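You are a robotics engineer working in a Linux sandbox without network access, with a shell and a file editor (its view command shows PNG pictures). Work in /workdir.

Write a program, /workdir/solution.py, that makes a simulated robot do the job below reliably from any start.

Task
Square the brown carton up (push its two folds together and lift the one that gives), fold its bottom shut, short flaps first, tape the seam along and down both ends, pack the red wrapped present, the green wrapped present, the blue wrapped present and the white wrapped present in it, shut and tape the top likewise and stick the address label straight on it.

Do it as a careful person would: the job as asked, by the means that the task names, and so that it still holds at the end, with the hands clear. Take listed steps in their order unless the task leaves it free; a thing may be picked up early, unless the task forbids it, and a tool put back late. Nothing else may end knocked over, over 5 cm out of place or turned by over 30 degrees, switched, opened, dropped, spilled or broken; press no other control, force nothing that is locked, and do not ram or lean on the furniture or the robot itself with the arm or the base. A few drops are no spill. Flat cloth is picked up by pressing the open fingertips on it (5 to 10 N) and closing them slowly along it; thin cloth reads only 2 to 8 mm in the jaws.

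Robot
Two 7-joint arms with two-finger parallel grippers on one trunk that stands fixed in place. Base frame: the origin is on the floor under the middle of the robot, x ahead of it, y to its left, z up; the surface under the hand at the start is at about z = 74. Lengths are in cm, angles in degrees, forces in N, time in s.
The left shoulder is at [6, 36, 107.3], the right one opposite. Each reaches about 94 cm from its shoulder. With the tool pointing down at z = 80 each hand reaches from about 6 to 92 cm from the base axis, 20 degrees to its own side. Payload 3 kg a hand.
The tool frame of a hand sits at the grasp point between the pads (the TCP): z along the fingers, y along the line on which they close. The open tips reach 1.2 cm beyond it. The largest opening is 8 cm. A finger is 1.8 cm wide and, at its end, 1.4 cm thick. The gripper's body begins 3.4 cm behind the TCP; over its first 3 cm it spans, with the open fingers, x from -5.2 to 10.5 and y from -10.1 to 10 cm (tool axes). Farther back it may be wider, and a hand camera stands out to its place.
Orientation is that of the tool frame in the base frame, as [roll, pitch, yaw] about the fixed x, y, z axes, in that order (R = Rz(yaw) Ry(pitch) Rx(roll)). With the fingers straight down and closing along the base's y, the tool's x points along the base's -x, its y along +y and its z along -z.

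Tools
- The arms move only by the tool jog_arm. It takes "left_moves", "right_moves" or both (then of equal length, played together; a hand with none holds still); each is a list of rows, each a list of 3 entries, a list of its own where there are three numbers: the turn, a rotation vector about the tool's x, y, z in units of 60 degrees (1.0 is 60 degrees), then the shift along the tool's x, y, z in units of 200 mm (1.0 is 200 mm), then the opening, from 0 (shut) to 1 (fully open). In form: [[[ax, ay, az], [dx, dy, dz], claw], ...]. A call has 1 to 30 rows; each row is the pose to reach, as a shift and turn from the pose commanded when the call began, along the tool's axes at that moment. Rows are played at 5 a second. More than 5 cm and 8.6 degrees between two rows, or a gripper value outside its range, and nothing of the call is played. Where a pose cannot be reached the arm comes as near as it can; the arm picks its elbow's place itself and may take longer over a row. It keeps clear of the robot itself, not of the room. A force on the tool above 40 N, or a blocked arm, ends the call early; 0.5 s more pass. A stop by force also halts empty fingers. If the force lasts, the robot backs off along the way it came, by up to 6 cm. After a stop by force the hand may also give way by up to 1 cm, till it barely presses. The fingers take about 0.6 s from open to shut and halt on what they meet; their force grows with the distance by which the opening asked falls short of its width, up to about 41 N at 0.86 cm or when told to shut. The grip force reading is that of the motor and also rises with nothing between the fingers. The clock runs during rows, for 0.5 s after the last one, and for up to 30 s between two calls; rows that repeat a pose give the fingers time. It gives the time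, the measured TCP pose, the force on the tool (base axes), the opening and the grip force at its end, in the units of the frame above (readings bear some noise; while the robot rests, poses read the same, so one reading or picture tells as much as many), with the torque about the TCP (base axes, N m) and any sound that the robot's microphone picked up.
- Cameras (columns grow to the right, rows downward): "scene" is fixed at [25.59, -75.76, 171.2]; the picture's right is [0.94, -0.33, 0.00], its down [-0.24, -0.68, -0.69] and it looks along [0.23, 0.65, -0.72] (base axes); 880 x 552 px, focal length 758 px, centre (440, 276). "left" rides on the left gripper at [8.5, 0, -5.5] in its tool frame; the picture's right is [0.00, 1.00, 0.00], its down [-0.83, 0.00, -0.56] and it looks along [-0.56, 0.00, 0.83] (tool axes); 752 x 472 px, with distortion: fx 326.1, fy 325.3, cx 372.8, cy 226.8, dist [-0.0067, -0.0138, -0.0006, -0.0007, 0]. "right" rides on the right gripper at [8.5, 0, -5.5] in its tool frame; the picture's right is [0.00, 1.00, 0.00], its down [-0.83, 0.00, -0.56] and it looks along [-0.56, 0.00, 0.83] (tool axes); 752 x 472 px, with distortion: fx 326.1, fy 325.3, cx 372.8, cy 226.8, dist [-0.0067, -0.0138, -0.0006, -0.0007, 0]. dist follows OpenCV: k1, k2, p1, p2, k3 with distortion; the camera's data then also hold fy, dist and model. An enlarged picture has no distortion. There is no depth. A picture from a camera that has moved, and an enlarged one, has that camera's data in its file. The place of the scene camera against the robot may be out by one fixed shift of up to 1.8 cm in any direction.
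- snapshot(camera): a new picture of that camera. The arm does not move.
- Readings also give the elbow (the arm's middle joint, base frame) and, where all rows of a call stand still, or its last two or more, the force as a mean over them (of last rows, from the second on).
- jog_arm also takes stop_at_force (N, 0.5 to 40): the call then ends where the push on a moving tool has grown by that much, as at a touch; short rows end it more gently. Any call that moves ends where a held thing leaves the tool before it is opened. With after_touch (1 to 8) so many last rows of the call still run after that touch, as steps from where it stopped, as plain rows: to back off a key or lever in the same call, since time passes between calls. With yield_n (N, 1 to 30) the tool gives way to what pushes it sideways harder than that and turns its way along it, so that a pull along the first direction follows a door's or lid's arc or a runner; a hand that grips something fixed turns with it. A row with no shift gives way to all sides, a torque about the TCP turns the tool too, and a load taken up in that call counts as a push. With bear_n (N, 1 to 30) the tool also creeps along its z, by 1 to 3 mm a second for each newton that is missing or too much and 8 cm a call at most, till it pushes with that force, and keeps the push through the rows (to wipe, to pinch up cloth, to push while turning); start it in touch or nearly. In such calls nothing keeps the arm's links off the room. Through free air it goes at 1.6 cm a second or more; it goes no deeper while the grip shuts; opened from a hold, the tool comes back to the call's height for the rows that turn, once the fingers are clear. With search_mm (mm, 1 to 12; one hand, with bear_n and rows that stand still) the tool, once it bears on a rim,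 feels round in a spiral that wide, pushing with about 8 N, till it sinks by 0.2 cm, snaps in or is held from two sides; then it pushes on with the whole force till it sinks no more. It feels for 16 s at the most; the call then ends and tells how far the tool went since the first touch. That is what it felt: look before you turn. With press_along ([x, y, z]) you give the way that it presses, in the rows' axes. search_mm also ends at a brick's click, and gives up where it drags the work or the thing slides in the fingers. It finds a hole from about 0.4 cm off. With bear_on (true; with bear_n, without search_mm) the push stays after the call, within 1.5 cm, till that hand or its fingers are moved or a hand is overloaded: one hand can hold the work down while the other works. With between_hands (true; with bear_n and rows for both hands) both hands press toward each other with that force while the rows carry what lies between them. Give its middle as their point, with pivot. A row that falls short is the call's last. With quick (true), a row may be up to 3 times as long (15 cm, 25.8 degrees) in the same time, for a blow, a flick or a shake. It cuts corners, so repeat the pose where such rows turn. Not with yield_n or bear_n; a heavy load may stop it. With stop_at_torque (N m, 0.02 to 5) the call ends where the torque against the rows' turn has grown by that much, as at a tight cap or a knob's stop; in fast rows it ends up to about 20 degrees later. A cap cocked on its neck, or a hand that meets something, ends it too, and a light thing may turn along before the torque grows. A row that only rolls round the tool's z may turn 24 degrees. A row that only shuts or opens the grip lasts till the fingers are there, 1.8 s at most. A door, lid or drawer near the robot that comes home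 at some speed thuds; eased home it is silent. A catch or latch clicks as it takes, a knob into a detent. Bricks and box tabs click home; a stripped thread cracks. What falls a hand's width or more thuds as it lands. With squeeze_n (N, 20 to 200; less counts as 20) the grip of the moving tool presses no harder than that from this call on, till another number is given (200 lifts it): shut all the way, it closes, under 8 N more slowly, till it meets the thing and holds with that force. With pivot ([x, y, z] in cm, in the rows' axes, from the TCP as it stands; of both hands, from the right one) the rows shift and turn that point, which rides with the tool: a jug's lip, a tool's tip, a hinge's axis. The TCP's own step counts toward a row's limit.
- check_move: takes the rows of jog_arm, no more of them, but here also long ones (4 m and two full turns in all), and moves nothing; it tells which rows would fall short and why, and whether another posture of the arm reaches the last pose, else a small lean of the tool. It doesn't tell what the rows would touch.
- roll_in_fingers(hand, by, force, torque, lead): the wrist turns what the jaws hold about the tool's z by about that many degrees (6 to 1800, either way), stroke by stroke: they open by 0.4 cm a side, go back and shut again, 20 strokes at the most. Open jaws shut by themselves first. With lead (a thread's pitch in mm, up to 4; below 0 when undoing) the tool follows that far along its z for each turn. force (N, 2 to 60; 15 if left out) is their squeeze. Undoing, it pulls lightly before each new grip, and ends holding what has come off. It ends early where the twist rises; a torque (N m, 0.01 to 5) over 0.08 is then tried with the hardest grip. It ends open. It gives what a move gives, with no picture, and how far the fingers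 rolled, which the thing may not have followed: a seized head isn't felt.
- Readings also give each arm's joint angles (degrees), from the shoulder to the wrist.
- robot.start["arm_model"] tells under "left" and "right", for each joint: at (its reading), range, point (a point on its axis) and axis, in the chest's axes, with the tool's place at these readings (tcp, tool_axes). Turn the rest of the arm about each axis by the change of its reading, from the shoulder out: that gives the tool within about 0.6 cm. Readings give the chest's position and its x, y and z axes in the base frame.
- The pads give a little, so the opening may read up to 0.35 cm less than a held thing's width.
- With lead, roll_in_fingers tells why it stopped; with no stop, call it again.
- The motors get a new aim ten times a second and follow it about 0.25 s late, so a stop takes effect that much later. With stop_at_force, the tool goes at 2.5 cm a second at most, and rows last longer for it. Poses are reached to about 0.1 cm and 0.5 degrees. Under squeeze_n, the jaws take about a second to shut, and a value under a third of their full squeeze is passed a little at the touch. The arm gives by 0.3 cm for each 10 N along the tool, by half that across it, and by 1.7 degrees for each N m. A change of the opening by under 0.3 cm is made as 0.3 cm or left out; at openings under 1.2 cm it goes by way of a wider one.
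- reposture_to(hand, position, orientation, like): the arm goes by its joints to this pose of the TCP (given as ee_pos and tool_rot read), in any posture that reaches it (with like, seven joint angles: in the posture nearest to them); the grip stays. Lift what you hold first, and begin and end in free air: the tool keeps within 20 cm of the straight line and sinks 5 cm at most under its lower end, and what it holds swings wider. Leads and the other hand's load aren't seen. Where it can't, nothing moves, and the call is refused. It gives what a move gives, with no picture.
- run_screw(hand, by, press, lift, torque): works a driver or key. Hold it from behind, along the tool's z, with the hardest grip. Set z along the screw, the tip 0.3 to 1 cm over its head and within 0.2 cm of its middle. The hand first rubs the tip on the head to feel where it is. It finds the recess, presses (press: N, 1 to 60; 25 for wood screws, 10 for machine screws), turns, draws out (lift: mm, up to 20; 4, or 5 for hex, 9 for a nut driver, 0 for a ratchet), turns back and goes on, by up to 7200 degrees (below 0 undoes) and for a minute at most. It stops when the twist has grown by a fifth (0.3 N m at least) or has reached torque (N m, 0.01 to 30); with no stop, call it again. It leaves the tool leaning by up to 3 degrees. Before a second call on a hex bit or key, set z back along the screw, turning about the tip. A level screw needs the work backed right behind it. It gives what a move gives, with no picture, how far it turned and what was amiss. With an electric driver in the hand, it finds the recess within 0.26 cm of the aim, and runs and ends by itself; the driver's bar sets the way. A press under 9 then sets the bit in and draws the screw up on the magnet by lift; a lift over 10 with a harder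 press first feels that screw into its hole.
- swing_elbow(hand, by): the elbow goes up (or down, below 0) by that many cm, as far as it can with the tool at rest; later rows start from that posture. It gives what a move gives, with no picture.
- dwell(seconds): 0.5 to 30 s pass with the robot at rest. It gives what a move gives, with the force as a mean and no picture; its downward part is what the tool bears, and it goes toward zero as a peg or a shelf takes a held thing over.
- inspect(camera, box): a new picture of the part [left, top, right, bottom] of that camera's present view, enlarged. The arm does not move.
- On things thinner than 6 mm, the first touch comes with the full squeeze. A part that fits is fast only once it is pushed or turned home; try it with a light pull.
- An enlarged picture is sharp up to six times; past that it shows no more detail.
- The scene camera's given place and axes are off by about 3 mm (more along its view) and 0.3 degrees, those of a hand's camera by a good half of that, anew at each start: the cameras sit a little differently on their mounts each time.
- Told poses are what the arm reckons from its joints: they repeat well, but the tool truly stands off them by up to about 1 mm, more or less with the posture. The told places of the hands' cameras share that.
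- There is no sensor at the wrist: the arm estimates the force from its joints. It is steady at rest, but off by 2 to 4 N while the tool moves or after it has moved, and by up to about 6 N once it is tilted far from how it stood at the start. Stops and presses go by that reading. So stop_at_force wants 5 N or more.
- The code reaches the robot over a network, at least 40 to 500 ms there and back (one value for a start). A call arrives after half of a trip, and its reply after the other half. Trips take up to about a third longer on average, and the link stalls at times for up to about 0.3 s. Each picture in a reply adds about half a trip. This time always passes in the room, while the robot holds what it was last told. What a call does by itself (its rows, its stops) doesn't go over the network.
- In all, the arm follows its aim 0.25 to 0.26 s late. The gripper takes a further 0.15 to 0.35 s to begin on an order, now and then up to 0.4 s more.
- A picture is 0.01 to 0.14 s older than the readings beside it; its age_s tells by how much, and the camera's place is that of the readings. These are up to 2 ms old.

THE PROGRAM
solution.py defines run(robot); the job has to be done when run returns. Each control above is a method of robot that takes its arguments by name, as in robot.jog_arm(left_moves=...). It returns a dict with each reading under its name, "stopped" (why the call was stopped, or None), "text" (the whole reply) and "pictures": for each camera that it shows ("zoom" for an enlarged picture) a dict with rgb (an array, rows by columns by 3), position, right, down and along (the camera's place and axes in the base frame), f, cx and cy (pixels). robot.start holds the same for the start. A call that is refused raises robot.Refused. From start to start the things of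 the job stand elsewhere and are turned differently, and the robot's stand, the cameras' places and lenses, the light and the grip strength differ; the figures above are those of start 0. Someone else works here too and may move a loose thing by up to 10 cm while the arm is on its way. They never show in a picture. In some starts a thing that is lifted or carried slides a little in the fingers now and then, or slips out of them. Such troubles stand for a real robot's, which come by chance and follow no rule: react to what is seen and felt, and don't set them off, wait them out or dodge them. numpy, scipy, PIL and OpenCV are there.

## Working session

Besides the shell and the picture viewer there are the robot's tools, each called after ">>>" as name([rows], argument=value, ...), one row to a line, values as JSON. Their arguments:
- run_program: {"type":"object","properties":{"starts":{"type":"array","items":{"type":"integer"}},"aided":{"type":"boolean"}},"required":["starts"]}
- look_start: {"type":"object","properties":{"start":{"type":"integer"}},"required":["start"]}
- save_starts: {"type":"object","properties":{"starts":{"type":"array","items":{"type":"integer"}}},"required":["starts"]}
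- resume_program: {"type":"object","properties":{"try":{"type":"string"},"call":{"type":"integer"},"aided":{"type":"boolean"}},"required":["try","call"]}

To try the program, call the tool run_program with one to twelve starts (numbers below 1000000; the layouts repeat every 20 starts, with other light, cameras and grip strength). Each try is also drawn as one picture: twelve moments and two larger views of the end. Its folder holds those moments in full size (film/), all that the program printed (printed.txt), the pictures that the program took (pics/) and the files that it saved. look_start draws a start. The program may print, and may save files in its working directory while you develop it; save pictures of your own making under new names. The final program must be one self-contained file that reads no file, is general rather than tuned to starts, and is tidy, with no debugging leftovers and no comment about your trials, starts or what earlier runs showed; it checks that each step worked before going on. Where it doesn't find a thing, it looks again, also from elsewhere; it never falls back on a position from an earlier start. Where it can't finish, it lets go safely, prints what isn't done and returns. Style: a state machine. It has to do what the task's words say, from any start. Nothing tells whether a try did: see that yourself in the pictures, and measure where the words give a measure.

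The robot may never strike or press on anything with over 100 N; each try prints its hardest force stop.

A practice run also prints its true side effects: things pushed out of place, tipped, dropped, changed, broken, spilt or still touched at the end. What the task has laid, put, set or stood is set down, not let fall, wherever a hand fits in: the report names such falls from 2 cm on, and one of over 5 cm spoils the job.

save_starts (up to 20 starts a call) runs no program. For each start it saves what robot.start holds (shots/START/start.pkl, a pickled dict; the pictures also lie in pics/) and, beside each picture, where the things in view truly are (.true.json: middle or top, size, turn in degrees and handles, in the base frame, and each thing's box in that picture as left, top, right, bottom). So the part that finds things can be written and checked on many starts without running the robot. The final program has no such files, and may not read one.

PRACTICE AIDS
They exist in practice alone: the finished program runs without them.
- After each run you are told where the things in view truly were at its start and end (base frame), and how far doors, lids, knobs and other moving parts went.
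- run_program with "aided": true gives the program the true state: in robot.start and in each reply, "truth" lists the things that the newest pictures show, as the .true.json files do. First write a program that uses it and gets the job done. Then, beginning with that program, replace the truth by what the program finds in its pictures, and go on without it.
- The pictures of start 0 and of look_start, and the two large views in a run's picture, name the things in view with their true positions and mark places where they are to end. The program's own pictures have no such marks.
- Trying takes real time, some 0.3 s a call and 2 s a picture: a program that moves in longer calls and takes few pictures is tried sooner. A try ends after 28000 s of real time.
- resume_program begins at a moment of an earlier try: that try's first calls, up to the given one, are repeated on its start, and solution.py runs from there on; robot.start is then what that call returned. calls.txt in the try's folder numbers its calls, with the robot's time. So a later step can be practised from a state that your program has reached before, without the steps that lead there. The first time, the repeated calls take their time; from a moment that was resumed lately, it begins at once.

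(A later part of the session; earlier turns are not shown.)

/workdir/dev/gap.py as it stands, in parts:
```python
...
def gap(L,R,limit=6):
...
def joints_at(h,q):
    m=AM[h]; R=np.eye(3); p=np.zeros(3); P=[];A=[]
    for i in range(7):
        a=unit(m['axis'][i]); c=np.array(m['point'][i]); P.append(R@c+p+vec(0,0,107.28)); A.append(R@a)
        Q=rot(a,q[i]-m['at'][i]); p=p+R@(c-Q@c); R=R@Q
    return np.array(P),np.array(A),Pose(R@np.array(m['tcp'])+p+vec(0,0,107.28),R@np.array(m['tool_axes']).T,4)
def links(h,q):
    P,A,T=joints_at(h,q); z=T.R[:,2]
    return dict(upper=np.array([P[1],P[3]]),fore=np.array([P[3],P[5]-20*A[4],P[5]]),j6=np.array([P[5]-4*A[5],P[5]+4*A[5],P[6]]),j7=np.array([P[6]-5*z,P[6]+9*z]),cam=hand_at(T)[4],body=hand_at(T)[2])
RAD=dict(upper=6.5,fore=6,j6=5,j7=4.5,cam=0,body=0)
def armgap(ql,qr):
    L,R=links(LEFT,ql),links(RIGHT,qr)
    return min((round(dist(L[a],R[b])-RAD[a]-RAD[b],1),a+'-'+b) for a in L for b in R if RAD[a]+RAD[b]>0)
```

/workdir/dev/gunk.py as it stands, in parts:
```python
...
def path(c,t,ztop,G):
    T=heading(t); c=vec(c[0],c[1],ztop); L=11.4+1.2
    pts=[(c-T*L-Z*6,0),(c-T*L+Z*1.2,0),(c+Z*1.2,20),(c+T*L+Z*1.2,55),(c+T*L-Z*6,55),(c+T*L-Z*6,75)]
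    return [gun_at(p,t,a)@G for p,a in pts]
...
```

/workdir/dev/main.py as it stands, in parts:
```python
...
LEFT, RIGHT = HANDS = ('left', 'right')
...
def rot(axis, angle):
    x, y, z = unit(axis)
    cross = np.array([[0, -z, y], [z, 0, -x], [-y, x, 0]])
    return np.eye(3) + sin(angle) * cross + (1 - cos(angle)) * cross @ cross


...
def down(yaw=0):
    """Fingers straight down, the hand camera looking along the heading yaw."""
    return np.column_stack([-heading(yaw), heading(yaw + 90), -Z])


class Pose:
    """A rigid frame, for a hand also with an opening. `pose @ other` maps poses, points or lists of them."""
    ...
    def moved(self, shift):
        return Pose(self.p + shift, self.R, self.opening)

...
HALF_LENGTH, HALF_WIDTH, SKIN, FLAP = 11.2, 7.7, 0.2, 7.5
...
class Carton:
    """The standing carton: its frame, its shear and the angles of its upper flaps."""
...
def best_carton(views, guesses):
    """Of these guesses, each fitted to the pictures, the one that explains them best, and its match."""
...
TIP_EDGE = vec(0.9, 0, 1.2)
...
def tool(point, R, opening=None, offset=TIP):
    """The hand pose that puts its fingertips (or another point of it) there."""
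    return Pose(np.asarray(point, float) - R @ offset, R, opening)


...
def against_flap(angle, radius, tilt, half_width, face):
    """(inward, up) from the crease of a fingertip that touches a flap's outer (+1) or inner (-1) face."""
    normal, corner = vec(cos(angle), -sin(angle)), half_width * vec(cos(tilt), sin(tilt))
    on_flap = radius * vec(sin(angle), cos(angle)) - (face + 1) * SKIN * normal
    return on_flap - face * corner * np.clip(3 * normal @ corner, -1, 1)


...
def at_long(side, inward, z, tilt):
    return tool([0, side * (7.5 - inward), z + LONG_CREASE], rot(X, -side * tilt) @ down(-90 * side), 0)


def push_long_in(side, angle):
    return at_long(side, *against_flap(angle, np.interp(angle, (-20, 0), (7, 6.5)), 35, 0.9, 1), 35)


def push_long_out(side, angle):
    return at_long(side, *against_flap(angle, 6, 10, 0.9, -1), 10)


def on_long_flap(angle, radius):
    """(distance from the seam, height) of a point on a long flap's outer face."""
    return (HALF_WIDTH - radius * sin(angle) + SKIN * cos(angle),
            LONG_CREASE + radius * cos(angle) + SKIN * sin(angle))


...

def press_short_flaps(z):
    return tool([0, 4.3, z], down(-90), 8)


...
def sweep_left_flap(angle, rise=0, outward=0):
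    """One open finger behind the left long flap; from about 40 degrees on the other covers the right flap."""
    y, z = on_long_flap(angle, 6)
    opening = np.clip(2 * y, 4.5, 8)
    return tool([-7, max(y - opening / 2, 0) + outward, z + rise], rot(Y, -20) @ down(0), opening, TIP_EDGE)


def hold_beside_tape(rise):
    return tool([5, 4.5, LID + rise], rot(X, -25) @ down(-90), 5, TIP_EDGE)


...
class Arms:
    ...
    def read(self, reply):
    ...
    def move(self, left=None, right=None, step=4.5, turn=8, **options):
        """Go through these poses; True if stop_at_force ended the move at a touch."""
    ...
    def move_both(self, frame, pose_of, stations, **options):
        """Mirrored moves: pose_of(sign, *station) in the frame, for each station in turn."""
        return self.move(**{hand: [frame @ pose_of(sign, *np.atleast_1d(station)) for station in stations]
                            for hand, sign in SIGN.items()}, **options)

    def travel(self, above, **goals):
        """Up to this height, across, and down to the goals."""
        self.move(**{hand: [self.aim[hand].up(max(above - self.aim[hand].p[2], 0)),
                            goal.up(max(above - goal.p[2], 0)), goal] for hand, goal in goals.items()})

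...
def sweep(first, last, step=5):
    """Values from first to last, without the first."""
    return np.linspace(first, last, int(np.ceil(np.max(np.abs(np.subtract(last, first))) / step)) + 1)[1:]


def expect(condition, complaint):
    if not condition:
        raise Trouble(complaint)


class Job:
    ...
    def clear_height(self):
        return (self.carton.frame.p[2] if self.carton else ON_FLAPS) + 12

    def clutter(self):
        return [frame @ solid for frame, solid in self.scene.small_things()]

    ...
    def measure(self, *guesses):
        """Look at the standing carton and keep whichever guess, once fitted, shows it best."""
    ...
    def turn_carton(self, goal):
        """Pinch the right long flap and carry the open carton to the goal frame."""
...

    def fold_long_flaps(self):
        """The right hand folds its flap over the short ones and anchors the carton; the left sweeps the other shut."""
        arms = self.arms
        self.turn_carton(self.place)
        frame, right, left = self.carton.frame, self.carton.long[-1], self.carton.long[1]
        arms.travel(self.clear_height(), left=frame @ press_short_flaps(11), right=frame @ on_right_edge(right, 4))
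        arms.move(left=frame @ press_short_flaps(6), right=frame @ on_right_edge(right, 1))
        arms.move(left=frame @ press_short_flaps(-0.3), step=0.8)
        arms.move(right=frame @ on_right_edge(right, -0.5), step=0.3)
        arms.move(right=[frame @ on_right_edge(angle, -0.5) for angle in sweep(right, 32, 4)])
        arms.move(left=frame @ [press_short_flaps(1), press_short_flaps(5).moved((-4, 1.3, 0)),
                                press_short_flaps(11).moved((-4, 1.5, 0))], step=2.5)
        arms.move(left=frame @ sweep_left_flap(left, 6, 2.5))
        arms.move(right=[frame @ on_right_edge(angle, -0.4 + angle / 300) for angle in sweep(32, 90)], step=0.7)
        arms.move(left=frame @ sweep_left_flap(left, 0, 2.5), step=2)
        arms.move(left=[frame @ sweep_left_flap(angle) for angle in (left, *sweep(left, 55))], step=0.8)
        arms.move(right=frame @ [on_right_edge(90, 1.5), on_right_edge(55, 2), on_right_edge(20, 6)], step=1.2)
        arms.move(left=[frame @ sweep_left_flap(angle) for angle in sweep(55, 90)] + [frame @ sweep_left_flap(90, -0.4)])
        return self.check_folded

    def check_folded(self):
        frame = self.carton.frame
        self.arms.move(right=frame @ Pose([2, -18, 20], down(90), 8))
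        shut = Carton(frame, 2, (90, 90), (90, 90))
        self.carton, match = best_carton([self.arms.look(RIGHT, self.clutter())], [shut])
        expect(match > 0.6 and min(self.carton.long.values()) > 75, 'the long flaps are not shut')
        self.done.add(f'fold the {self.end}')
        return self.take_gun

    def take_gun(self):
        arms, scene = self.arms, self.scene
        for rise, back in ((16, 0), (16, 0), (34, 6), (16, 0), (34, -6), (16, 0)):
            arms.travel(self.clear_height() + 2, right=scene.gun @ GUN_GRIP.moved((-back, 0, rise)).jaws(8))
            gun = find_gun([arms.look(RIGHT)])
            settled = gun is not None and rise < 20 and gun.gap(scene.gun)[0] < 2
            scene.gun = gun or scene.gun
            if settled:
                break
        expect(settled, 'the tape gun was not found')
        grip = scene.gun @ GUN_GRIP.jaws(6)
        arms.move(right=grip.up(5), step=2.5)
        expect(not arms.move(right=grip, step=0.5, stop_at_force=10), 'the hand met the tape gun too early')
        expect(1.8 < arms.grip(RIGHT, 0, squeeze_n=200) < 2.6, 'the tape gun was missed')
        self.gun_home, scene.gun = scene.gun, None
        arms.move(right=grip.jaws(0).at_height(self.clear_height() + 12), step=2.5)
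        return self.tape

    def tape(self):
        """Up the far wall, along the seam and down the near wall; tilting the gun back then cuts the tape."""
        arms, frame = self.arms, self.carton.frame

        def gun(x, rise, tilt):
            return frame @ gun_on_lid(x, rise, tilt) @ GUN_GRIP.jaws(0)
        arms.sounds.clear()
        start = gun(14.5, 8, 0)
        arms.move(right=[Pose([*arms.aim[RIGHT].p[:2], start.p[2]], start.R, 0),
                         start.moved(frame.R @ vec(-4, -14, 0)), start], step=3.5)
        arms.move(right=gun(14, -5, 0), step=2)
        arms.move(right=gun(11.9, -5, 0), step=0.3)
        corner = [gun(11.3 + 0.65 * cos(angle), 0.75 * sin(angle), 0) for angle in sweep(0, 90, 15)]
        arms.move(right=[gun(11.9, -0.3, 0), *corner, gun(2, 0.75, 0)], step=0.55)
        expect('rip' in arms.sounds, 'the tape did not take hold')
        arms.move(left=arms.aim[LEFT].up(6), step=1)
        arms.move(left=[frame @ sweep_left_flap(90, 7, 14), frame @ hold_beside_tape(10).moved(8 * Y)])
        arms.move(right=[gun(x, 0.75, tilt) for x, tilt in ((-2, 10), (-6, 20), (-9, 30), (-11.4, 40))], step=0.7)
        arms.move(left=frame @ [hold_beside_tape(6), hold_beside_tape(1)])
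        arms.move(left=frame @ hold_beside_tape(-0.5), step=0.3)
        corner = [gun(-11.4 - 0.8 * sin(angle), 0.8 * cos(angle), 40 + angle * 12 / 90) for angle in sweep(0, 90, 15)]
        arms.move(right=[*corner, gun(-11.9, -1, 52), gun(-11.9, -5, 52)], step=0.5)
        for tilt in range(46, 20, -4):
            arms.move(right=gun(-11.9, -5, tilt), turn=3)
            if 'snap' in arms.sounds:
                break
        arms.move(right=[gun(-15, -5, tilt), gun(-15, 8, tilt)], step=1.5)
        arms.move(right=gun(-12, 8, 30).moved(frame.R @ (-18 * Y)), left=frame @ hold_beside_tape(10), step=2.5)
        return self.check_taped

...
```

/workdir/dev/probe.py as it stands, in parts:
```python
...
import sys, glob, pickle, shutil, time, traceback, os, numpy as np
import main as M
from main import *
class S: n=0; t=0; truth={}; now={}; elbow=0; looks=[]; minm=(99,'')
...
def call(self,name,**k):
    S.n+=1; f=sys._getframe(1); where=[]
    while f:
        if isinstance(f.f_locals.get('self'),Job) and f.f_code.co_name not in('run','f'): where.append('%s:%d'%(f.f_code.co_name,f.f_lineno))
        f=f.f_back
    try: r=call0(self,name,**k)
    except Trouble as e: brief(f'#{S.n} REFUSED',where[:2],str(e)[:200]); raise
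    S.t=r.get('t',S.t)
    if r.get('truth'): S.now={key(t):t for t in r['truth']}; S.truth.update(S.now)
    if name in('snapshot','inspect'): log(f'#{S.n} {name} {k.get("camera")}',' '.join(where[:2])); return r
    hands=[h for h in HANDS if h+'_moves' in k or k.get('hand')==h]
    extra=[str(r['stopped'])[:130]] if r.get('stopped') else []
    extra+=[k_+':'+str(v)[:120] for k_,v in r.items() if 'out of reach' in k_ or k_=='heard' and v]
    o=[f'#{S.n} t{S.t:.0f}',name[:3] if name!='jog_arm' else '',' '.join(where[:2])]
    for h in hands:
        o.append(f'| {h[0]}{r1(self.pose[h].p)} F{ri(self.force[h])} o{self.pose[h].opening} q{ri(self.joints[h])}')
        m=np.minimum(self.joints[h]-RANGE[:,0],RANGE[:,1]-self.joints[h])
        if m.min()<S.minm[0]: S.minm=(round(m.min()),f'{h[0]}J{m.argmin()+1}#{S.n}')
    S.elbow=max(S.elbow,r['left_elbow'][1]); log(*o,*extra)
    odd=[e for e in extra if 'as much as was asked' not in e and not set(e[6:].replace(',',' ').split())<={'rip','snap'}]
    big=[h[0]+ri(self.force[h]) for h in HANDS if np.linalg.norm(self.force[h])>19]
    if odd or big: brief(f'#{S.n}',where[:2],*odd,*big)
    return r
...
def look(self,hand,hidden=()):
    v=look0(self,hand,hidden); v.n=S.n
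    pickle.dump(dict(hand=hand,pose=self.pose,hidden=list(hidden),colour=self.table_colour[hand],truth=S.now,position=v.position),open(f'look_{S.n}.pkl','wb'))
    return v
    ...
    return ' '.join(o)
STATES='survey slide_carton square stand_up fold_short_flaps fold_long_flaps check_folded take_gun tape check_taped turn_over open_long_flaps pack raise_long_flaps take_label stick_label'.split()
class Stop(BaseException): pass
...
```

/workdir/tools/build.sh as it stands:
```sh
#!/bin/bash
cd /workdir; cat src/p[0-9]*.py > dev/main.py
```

```bash
cd /workdir; cat > /tmp/g.py <<'E'
import sys,re; sys.path.insert(0,'/workdir/dev')
from gap import *
np.set_printoptions(precision=2,suppress=True)
for h,q in ((LEFT,[34,18,21,110,-33,52,94]),(RIGHT,[28,24,-13,109,42,58,-140])):
    P,A,T=joints_at(h,q); print(np.c_[P,A],T.p)
E
python3 /tmp/g.py; ls runs/045_start10/film runs/045_start10
```

```text
[[  6.    36.   107.28   0.     0.    -1.  ]
 [  6.    36.   107.28   0.56   0.83   0.  ]
 [ 14.09  30.54 137.33  -0.26   0.17  -0.95]
 [ 18.52  23.99 134.95   0.8    0.58  -0.11]
 [ 37.98  -5.95 118.61  -0.42   0.69   0.6 ]
 [ 37.98  -5.95 118.61   0.91   0.25   0.34]
 [ 43.85 -13.19 108.36  -0.32  -0.11   0.94]] [ 47.06 -12.04  98.96]
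[[  6.   -36.   107.28   0.     0.     1.  ]
 [  6.   -36.   107.28  -0.47   0.88   0.  ]
 [ 17.35 -29.97 136.15   0.36   0.19   0.91]
 [ 24.71 -28.16 132.87  -0.28   0.96  -0.09]
 [ 57.78 -20.51 113.13   0.73   0.15  -0.67]
 [ 57.78 -20.51 113.13   0.22   0.88   0.42]
 [ 64.43 -16.6  101.62  -0.17   0.46  -0.87]] [ 62.74 -11.98  92.91]
runs/045_start10:
brief.txt
calls.txt
film
film.png
fit_37.pkl
fit_46.pkl
fit_54.pkl
log.txt
look_11.pkl
look_12.pkl
look_14.pkl
look_15.pkl
look_2.pkl
look_26.pkl
look_27.pkl
look_3.pkl
look_36.pkl
look_37.pkl
look_45.pkl
look_46.pkl
look_5.pkl
look_53.pkl
look_54.pkl
look_6.pkl
main_used.py
pics
printed.txt
solution.py
state_0_0.0.pkl
state_12_19.9.pkl
state_22_51.1.pkl
state_37_77.2.pkl
state_3_2.0.pkl
state_46_97.5.pkl

runs/045_start10/film:
00_0s.png
01_15s.png
02_26s.png
03_36s.png
04_48s.png
05_61s.png
06_77s.png
07_90s.png
08_103s.png
09_109s.png
10_124s.png
11_137s.png
```

View /workdir/runs/045_start10/film.png

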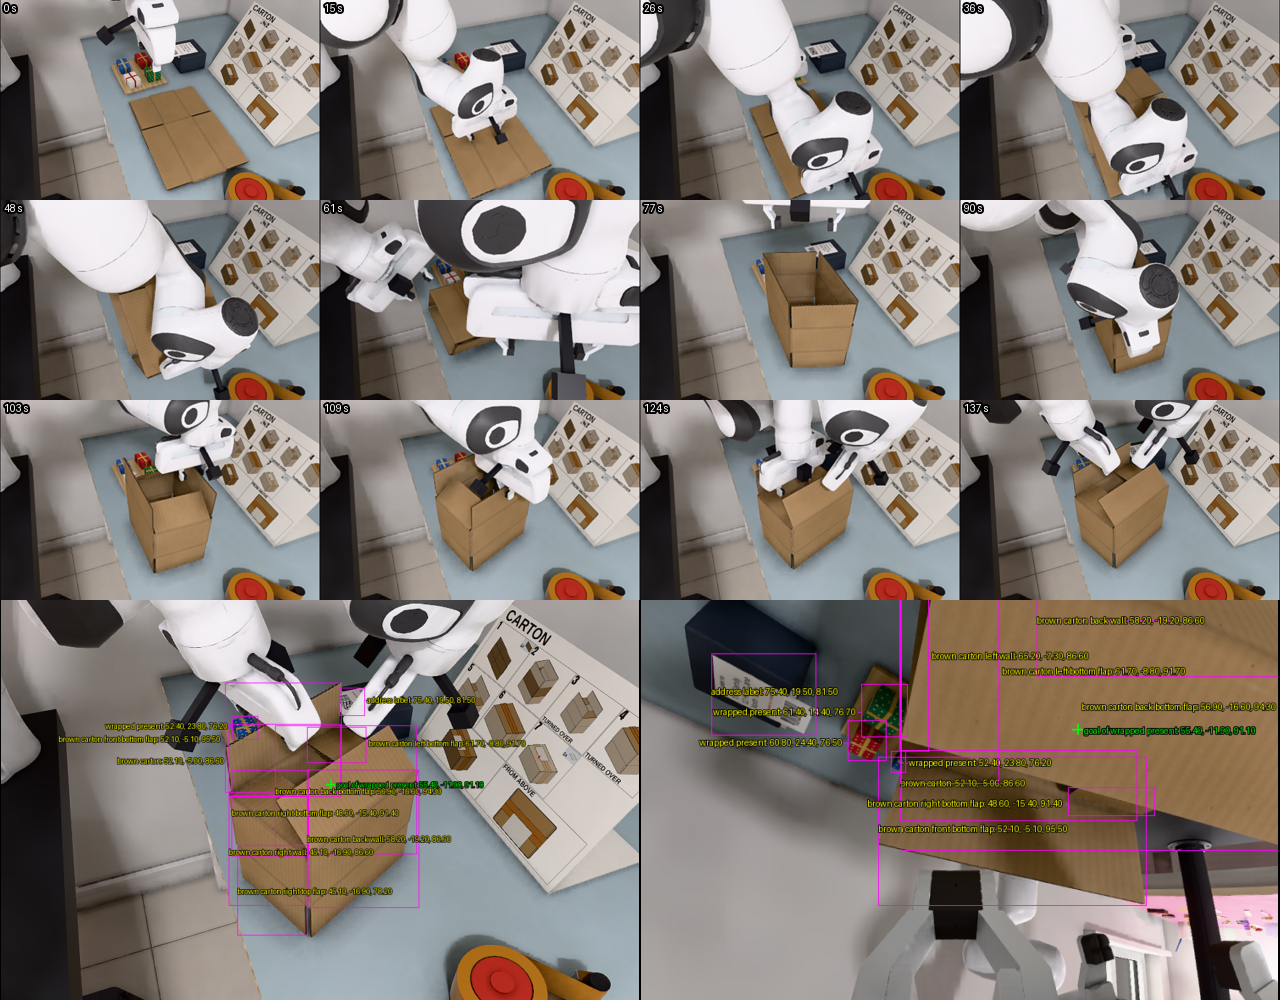

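```bash
cd /workdir; sed -i 's/P\[5\]-20\*A\[4\],P\[5\]/P[5]-20*A[4]*np.sign(A[4]@(P[5]-P[3])),P[5]/' dev/gap.py
cat > /tmp/g.py <<'E'
import sys,re; sys.path.insert(0,'/workdir/dev')
from gap import *
for run in ('045_start10','045_start17','045_start5','045_start3','044_start0'):
    q={}
    for l in open(f'/workdir/runs/{run}/log.txt'):
        for h,a in re.findall(r'\| ([lr])\[.*?q(\[.*?\])',l): q[h]=eval(a)
        if len(q)==2 and l[0]=='#':
            g=armgap(q['l'],q['r'])
            if g[0]<2.5 or 'reach' in l: print(run[4:],l[:31],'%.1f %s'%g,'REACH' if 'reach' in l else '')
f=lambda g:'%.1f %s'%g
def edge(a,rise,tilt):
    y,z=on_long_flap(a,FLAP); return tool([0,-y,z+rise],rot(X,tilt)@down(90),0)
def press(z,y=4.5,lean=0): return tool([0,y,z],rot(X,-lean)@down(-90),8)
for a,tilt in ((24,30),(24,35),(28,35),(28,40)):
    print(a,tilt,[f(gap(press(*p),edge(a,-0.5,tilt))) for p in ((-1.5,),(0,),(2,),(3.5,5,5),(5,6,10),(9,7,20))])
E
python3 /tmp/g.py
```

```text
start10 #62 t132  fold_long_flaps:1129  -2.2 body-fore 
start10 #64 t135  fold_long_flaps:1131  1.7 body-fore REACH
start17 #62 t128  fold_long_flaps:1129  -1.0 body-fore 
start17 #63 t129  fold_long_flaps:1130  2.2 body-fore 
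start17 #64 t132  fold_long_flaps:1131  1.0 j7-fore REACH
start5 #71 t147  fold_long_flaps:1129  -1.5 body-fore 
start5 #72 t148  fold_long_flaps:1130  2.2 body-fore 
start5 #73 t151  fold_long_flaps:1131  0.7 j7-fore REACH
start3 #68 t143  fold_long_flaps:1131  1.3 body-fore 
start0 #78 t160  fold_long_flaps:1125  1.5 j7-j7 
start0 #81 t170  fold_long_flaps:1128  -2.0 body-fore 
start0 #82 t171  fold_long_flaps:1129  0.8 body-fore 
start0 #83 t172  fold_long_flaps:1130  0.0 body-fore REACH
start0 #84 t174  let_go:1372 | l[48.0, 1.7 j7-body 
24 30 ['3.0 wrist-box', '3.0 wrist-box', '3.0 wrist-box', '3.5 box-box', '5.0 box-box', '6.0 ']
24 35 ['3.2 box-f2', '3.2 box-f2', '3.2 box-f1', '4.1 box-box', '5.6 box-box', '6.0 ']
28 35 ['2.7 box-f1', '2.7 box-f1', '2.8 box-f2', '3.6 box-box', '5.1 box-box', '6.0 ']
28 40 ['2.8 box-f2', '2.8 box-f2', '2.8 box-f2', '4.3 box-box', '5.8 box-box', '6.0 ']
```

```bash
cd /workdir; cat > tools/sub.py <<'E'
def sub(f,a,b):
    s=open(f).read(); assert s.count(a)==1,(f,a,s.count(a)); open(f,'w').write(s.replace(a,b))
def between(f,a,b,new):
    s=open(f).read(); i=s.index(a); j=s.index(b,i+1) if b else len(s); open(f,'w').write(s[:i]+new+s[j:])
P={n:__import__('glob').glob('/workdir/src/p%d*.py'%n)[0] for n in range(1,9)}
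E
cd tools; python3 - <<'E'
from sub import *
between(P[5],'def push_long_in','def push_long_out','''def push_long_in(side, angle):
    radius, tilt = np.interp(angle, (-20, 0, 50, 90), (7, 6.5, 6.5, 5)), np.interp(angle, (55, 90), (35, 48))
    return at_long(side, *against_flap(angle, radius, tilt, 0.9, 1), tilt)


''')
between(P[5],'def press_short_flaps','def hold_beside_tape','''def press_short_flaps(z, y=4.5, lean=0):
    return tool([0, y, z], rot(X, -lean) @ down(-90), 8)


def on_right_edge(angle, rise):
    """Shut fingertips on the free edge of the right long flap."""
    y, z = on_long_flap(angle, FLAP)
    return tool([0, -y, z + rise], rot(X, np.interp(angle, (0, 26), (20, 35))) @ down(90), 0)


def on_long_flaps(angle, rise=0):
    """At the near end, one finger on each long flap."""
    y, z = on_long_flap(angle, 5.3)
    return tool([-7, 0, z + rise], rot(Y, -15) @ down(0), min(2 * y, 8), TIP_EDGE)


''')
between(P[8],'    def fold_long_flaps','    def take_gun','''    def fold_long_flaps(self):
        """The right flap is tipped over the short ones while those are held down; then both are pushed shut."""
        arms = self.arms
        self.turn_carton(self.place)
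        frame, (left, right) = self.carton.frame, self.carton.long.values()
        arms.travel(self.clear_height(), left=frame @ press_short_flaps(11), right=frame @ on_right_edge(right, 4))
        arms.move(left=frame @ press_short_flaps(6), right=frame @ on_right_edge(right, 1))
        arms.move(left=frame @ press_short_flaps(-1.2), step=0.8)
        arms.move(right=frame @ on_right_edge(right, -0.5), step=0.3)
        arms.move(right=[frame @ on_right_edge(angle, -0.5) for angle in sweep(right, 26, 4)])
        arms.move(left=frame @ [press_short_flaps(2), press_short_flaps(3.5, 5, 5), press_short_flaps(9.5, 6, 10),
                                at_long(1, -3.5, 9.5, 35), push_long_in(1, left - 15)], step=2)
        arms.move(left=[frame @ push_long_in(1, angle) for angle in sweep(left - 15, 26)])
        arms.move(left=[frame @ push_long_in(1, angle) for angle in sweep(26, 55)],
                  right=[frame @ on_right_edge(angle, (angle - 55) / 60) for angle in sweep(26, 55)])
        arms.move_both(frame, push_long_in, [*sweep(60, 90), 75, 60, 45, 30], step=0.8)
        self.measure(*(Carton(frame, 2, long, (85, 85)) for long in ((47, 47), (0, 0))))
        expect(min(self.carton.long.values()) > 35, 'the long flaps did not fold')
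        return self.hold_flaps_shut

    def hold_flaps_shut(self):
        arms, frame = self.arms, self.carton.frame
        arms.travel(self.clear_height(), left=frame @ on_long_flaps(35, 5), right=frame @ Pose([2, -20, 20], down(90), 8))
        arms.move(left=frame @ on_long_flaps(35, 1), step=2)
        arms.move(left=[frame @ on_long_flaps(angle) for angle in sweep(35, 90)] + [frame @ on_long_flaps(90, -0.4)])
        self.carton, match = best_carton([arms.look(RIGHT, self.clutter())], [Carton(frame, 2, (90, 90), (90, 90))])
        expect(match > 0.6 and min(self.carton.long.values()) > 75, 'the long flaps are not shut')
        self.done.add(f'fold the {self.end}')
        return self.take_gun

''')
sub(P[8],"frame @ sweep_left_flap(90, 7, 14)","frame @ on_long_flaps(90, 7).moved(frame.R @ (14 * Y) * 0 + 14 * Y)".replace("frame.R @ (14 * Y) * 0 + ",""))
sub('../dev/probe.py','check_folded','hold_flaps_shut')
sub('../dev/probe.py',"    S.elbow=max(","    g=armgap(self.joints[LEFT],self.joints[RIGHT])\n    if g[0]<2.5: extra.append('armgap %.1f %s'%g)\n    S.elbow=max(")
sub('../dev/probe.py',"import main as M","import main as M\nfrom gap import armgap")
E
cd ..; tools/build.sh; python3 -c "
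import sys; sys.path.insert(0,'dev'); import main"; grep -n "on_long_flaps(90, 7)" src/p8*
```

```text
277:        arms.move(left=[frame @ on_long_flaps(90, 7).moved(14 * Y), frame @ hold_beside_tape(10).moved(8 * Y)])
```

>>> run_program(starts=[10,3,5], aided=true)

```text
start 10: the program ran to its end; ended at 100 s after 47 calls; force stops 0; side effects: none; picture: runs/046_start10/film.png
truly, at the start (base frame, cm): brown carton middle [61.5, -6.0, 74.2], turned -90.0 degrees; wrapped present middle [60.8, 24.4, 76.5], turned -83.0 degrees; brown carton inside top [57.0, -6.0, 81.8], turned -90.0 degrees; wrapped present middle [61.4, 14.4, 76.7], turned -90.0 degrees; wrapped present middle [52.4, 23.8, 76.2], turned -88.0 degrees; wrapped present middle [53.0, 13.8, 76.4], turned -81.0 degrees; address label middle [75.4, 19.5, 81.5], turned -90.0 degrees; brown carton back bottom flap middle [52.6, -21.0, 75.1], turned to 0.0 degrees (shut 90.0, open 0.0); brown carton front bottom flap middle [52.6, -6.0, 74.2], turned to 0.0 degrees (shut 90.0, open 0.0); brown carton right bottom flap middle [53.0, -24.5, 74.4], turned to -0.0 degrees (shut 90.0, open 0.0); brown carton left bottom flap middle [53.0, -2.5, 74.8], turned to 0.0 degrees (shut 90.0, open 0.0); brown carton back wall middle [61.5, -21.0, 75.1], turned to 178.0 degrees (shut 90.0, open 0.0); present board middle [56.9, 19.1, 74.4], turned -86.0 degrees; brown carton right wall middle [61.5, -24.5, 74.4], turned to 2.0 degrees (shut 90.0, open 0.0); brown carton left wall middle [61.5, -2.5, 74.8], turned to 2.0 degrees (shut 90.0, open 0.0); brown carton back top flap middle [70.4, -21.0, 75.1], turned to 0.0 degrees (shut 90.0, open 0.0)
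truly, at the end (base frame, cm): brown carton middle [46.5, -19.8, 86.6], turned -82.0 degrees; wrapped present middle [60.7, 24.4, 76.5], turned -83.0 degrees; brown carton inside top [54.1, -18.7, 91.1], turned -82.0 degrees; wrapped present middle [61.4, 14.4, 76.7], turned -90.0 degrees; wrapped present middle [52.4, 23.8, 76.2], turned -88.0 degrees; wrapped present middle [53.0, 13.8, 76.4], turned -81.0 degrees; address label middle [75.4, 19.5, 81.5], turned -90.0 degrees; brown carton front bottom flap middle [46.5, -19.8, 95.5], turned to 0.3 degrees (shut 90.0, open 0.0); brown carton right bottom flap middle [55.4, -27.1, 93.7], turned to 52.1 degrees (shut 90.0, open 0.0); brown carton left bottom flap middle [52.8, -11.3, 93.1], turned to 62.0 degrees (shut 90.0, open 0.0); brown carton back bottom flap middle [61.9, -18.2, 95.5], turned to -1.4 degrees (shut 90.0, open 0.0); brown carton left wall middle [52.5, -7.9, 86.6], turned to 87.2 degrees (shut 90.0, open 0.0); brown carton right wall middle [55.8, -30.1, 86.6], turned to 87.2 degrees (shut 90.0, open 0.0); brown carton back wall middle [61.8, -18.2, 86.6], turned to 92.8 degrees (shut 90.0, open 0.0); brown carton right top flap middle [55.7, -30.0, 78.2], turned to 1.0 degrees (shut 90.0, open 0.0); brown carton left top flap middle [52.5, -7.9, 78.2], turned to -0.4 degrees (shut 90.0, open 0.0)
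truly, parts that move: brown carton back bottom flap turns from 90 (shut) to 0 (open) degrees: 0 at the start, -16.7 to 0.3 on the way, -1.4 at the end; brown carton front bottom flap turns from 90 (shut) to 0 (open) degrees: 0 at the start, 0 to 0.6 on the way, 0.3 at the end; brown carton right bottom flap turns from 90 (shut) to 0 (open) degrees: -0 at the start, -0 to 100.2 on the way, 52.1 at the end; brown carton left bottom flap turns from 90 (shut) to 0 (open) degrees: 0 at the start, 0 to 113.9 on the way, 62 at the end; brown carton back wall turns from 90 (shut) to 0 (open) degrees: 178 at the start, 55.5 to 178 on the way, 92.8 at the end; brown carton right wall turns from 90 (shut) to 0 (open) degrees: 2 at the start, 2 to 124.5 on the way, 87.2 at the end; brown carton left wall turns from 90 (shut) to 0 (open) degrees: 2 at the start, 2 to 124.5 on the way, 87.2 at the end; brown carton back top flap turns from 90 (shut) to 0 (open) degrees: 0 at the start, 0 to 0.2 on the way, 0.2 at the end
fold_short_flaps: the short flaps did not fold
Not done: fold the bottom, tape the bottom, pack the red present, pack the green present, pack the blue present, pack the white present, fold the top, tape the top, stick the label on

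start 3: the program ran to its end; ended at 142 s after 67 calls; force stops 1, the hardest at 47 N; side effects: none; picture: runs/046_start3/film.png
truly, at the start (base frame, cm): brown carton middle [68.6, 6.0, 74.2], turned -87.0 degrees; wrapped present middle [55.0, 27.5, 76.5], turned 93.0 degrees; brown carton inside top [64.2, 5.8, 81.8], turned -87.0 degrees; wrapped present middle [55.1, 37.5, 76.7], turned 86.0 degrees; wrapped present middle [63.4, 27.4, 76.2], turned 88.0 degrees; wrapped present middle [63.5, 37.4, 76.4], turned 95.0 degrees; address label middle [83.7, 26.4, 81.5], turned -79.0 degrees; present board middle [59.3, 32.4, 74.4], turned 90.0 degrees; brown carton back bottom flap middle [60.4, -9.4, 75.1], turned to 0.0 degrees (shut 90.0, open 0.0); brown carton right bottom flap middle [61.0, -12.9, 74.4], turned to -0.0 degrees (shut 90.0, open 0.0); brown carton back wall middle [69.3, -9.0, 75.1], turned to 178.0 degrees (shut 90.0, open 0.0); brown carton right wall middle [69.5, -12.5, 74.4], turned to 2.0 degrees (shut 90.0, open 0.0); brown carton front bottom flap middle [59.7, 5.6, 74.2], turned to 0.0 degrees (shut 90.0, open 0.0); brown carton left bottom flap middle [60.0, 9.1, 74.8], turned to 0.0 degrees (shut 90.0, open 0.0); brown carton left wall middle [68.5, 9.5, 74.8], turned to 2.0 degrees (shut 90.0, open 0.0); brown carton back top flap middle [78.2, -8.5, 75.1], turned to 0.0 degrees (shut 90.0, open 0.0)
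truly, at the end (base frame, cm): brown carton middle [61.7, 6.9, 86.6], turned 179.0 degrees; wrapped present middle [55.0, 27.5, 76.5], turned 93.0 degrees; brown carton inside top [61.6, -0.8, 91.1], turned 179.0 degrees; wrapped present middle [55.1, 37.5, 76.7], turned 86.0 degrees; wrapped present middle [63.4, 27.4, 76.2], turned 88.0 degrees; wrapped present middle [63.5, 37.4, 76.4], turned 95.0 degrees; address label middle [83.7, 26.4, 81.5], turned -79.0 degrees; brown carton back bottom flap middle [61.2, -7.9, 95.5], turned to 8.7 degrees (shut 90.0, open 0.0); brown carton front bottom flap middle [61.7, 6.8, 95.5], turned to 1.2 degrees (shut 90.0, open 0.0); brown carton left bottom flap middle [69.1, -0.9, 92.8], turned to 67.4 degrees (shut 90.0, open 0.0); brown carton right bottom flap middle [54.0, -0.7, 92.2], turned to 76.8 degrees (shut 90.0, open 0.0); brown carton back wall middle [61.2, -8.5, 86.6], turned to 90.8 degrees (shut 90.0, open 0.0); brown carton right wall middle [50.3, -0.6, 86.6], turned to 89.2 degrees (shut 90.0, open 0.0); brown carton left wall middle [72.7, -1.0, 86.6], turned to 89.2 degrees (shut 90.0, open 0.0); brown carton back top flap middle [61.2, -8.4, 77.8], turned to 1.5 degrees (shut 90.0, open 0.0); brown carton front top flap middle [61.7, 6.9, 77.8], turned to 0.2 degrees (shut 90.0, open 0.0)
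truly, parts that move: brown carton back bottom flap turns from 90 (shut) to 0 (open) degrees: 0 at the start, -11.4 to 25.4 on the way, 8.7 at the end; brown carton right bottom flap turns from 90 (shut) to 0 (open) degrees: -0 at the start, -0 to 111.2 on the way, 76.8 at the end; brown carton back wall turns from 90 (shut) to 0 (open) degrees: 178 at the start, 55.8 to 178 on the way, 90.8 at the end; brown carton right wall turns from 90 (shut) to 0 (open) degrees: 2 at the start, 2 to 124.2 on the way, 89.2 at the end; brown carton front bottom flap turns from 90 (shut) to 0 (open) degrees: 0 at the start, -0.6 to 4.7 on the way, 1.2 at the end; brown carton left bottom flap turns from 90 (shut) to 0 (open) degrees: 0 at the start, 0 to 112.1 on the way, 67.4 at the end; brown carton left wall turns from 90 (shut) to 0 (open) degrees: 2 at the start, 2 to 124.2 on the way, 89.2 at the end; brown carton back top flap turns from 90 (shut) to 0 (open) degrees: 0 at the start, 0 to 6.8 on the way, 1.5 at the end
fold_long_flaps: stopped in row 3 (right hand): the force on the tool passed its limit at 47 N (the readings are from after the stop)
Not done: fold the bottom, tape the bottom, pack the red present, pack the green present, pack the blue present, pack the white present, fold the top, tape the top, stick the label on

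start 5: the program ran to its end; ended at 63 s after 31 calls; force stops 1, the hardest at 40 N; side effects: parcel is still touched; parcel right is still touched; parcel back is still touched; parcel left is still touched; picture: runs/046_start5/film.png
truly, at the start (base frame, cm): brown carton middle [52.6, -7.0, 74.2], turned -71.0 degrees; wrapped present middle [53.8, 29.3, 76.5], turned -63.0 degrees; brown carton inside top [48.4, -8.4, 81.8], turned -71.0 degrees; wrapped present middle [57.9, 20.2, 76.7], turned -70.0 degrees; wrapped present middle [46.1, 25.9, 76.2], turned -68.0 degrees; wrapped present middle [50.2, 16.8, 76.4], turned -61.0 degrees; address label middle [71.0, 25.5, 81.5], turned -76.0 degrees; brown carton back top flap middle [65.9, -18.2, 75.1], turned to 0.0 degrees (shut 90.0, open 0.0); present board middle [52.0, 23.0, 74.4], turned -66.0 degrees; brown carton right top flap middle [66.7, -21.7, 74.4], turned to -0.0 degrees (shut 90.0, open 0.0); brown carton back wall middle [57.5, -21.1, 75.1], turned to 178.0 degrees (shut 90.0, open 0.0); brown carton right wall middle [58.7, -24.5, 74.4], turned to 2.0 degrees (shut 90.0, open 0.0); carton leaflet middle [88.4, -8.4, 87.3], turned -98.0 degrees; brown carton back bottom flap middle [49.1, -24.0, 75.1], turned to 0.0 degrees (shut 90.0, open 0.0); brown carton right bottom flap middle [50.7, -27.2, 74.4], turned to -0.0 degrees (shut 90.0, open 0.0); brown carton front top flap middle [61.0, -4.1, 74.2], turned to 0.0 degrees (shut 90.0, open 0.0)
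truly, at the end (base frame, cm): brown carton middle [50.0, -11.6, 95.3], turned -92.0 degrees; wrapped present middle [53.8, 29.3, 76.5], turned -63.0 degrees; brown carton inside top [45.3, -16.8, 100.8], turned -92.0 degrees; wrapped present middle [57.9, 20.2, 76.7], turned -70.0 degrees; wrapped present middle [46.1, 25.9, 76.2], turned -68.0 degrees; wrapped present middle [50.2, 16.8, 76.4], turned -61.0 degrees; brown carton left wall middle [50.3, -3.6, 110.6], turned to 135.0 degrees (shut 90.0, open 0.0); brown carton right wall middle [49.6, -19.7, 95.3], turned to 135.0 degrees (shut 90.0, open 0.0); brown carton left bottom flap middle [41.8, -3.2, 110.6], turned to 0.0 degrees (shut 90.0, open 0.0); brown carton left top flap middle [58.8, -3.9, 110.6], turned to 0.0 degrees (shut 90.0, open 0.0); brown carton right bottom flap middle [41.1, -19.3, 95.3], turned to -0.0 degrees (shut 90.0, open 0.0); brown carton right top flap middle [58.1, -20.1, 95.3], turned to 0.0 degrees (shut 90.0, open 0.0); brown carton back wall middle [49.9, -11.6, 110.6], turned to 45.0 degrees (shut 90.0, open 0.0); brown carton back bottom flap middle [41.1, -11.2, 110.5], turned to 0.2 degrees (shut 90.0, open 0.0); brown carton back top flap middle [58.8, -12.0, 110.6], turned to 0.0 degrees (shut 90.0, open 0.0); brown carton front bottom flap middle [41.1, -11.2, 95.3], turned to 0.0 degrees (shut 90.0, open 0.0)
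truly, parts that move: brown carton back top flap turns from 90 (shut) to 0 (open) degrees: 0 at the start, 0 to 0 on the way, 0 at the end; brown carton right top flap turns from 90 (shut) to 0 (open) degrees: -0 at the start, -0 to -0 on the way, 0 at the end; brown carton back wall turns from 90 (shut) to 0 (open) degrees: 178 at the start, 45 to 178 on the way, 45 at the end; brown carton right wall turns from 90 (shut) to 0 (open) degrees: 2 at the start, 2 to 135 on the way, 135 at the end; brown carton back bottom flap turns from 90 (shut) to 0 (open) degrees: 0 at the start, 0 to 0.2 on the way, 0.2 at the end; brown carton right bottom flap turns from 90 (shut) to 0 (open) degrees: -0 at the start, -0 to -0 on the way, -0 at the end; brown carton front top flap turns from 90 (shut) to 0 (open) degrees: 0 at the start, 0 to 0 on the way, 0 at the end; brown carton left wall turns from 90 (shut) to 0 (open) degrees: 2 at the start, 2 to 135 on the way, 135 at the end
square: stopped in row 5 (left hand): the force on the tool passed its limit at 40 N (the readings are from after the stop)
Not done: square the carton, fold the bottom, tape the bottom, pack the red present, pack the green present, pack the blue present, pack the white present, fold the top, tape the top, stick the label on
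```

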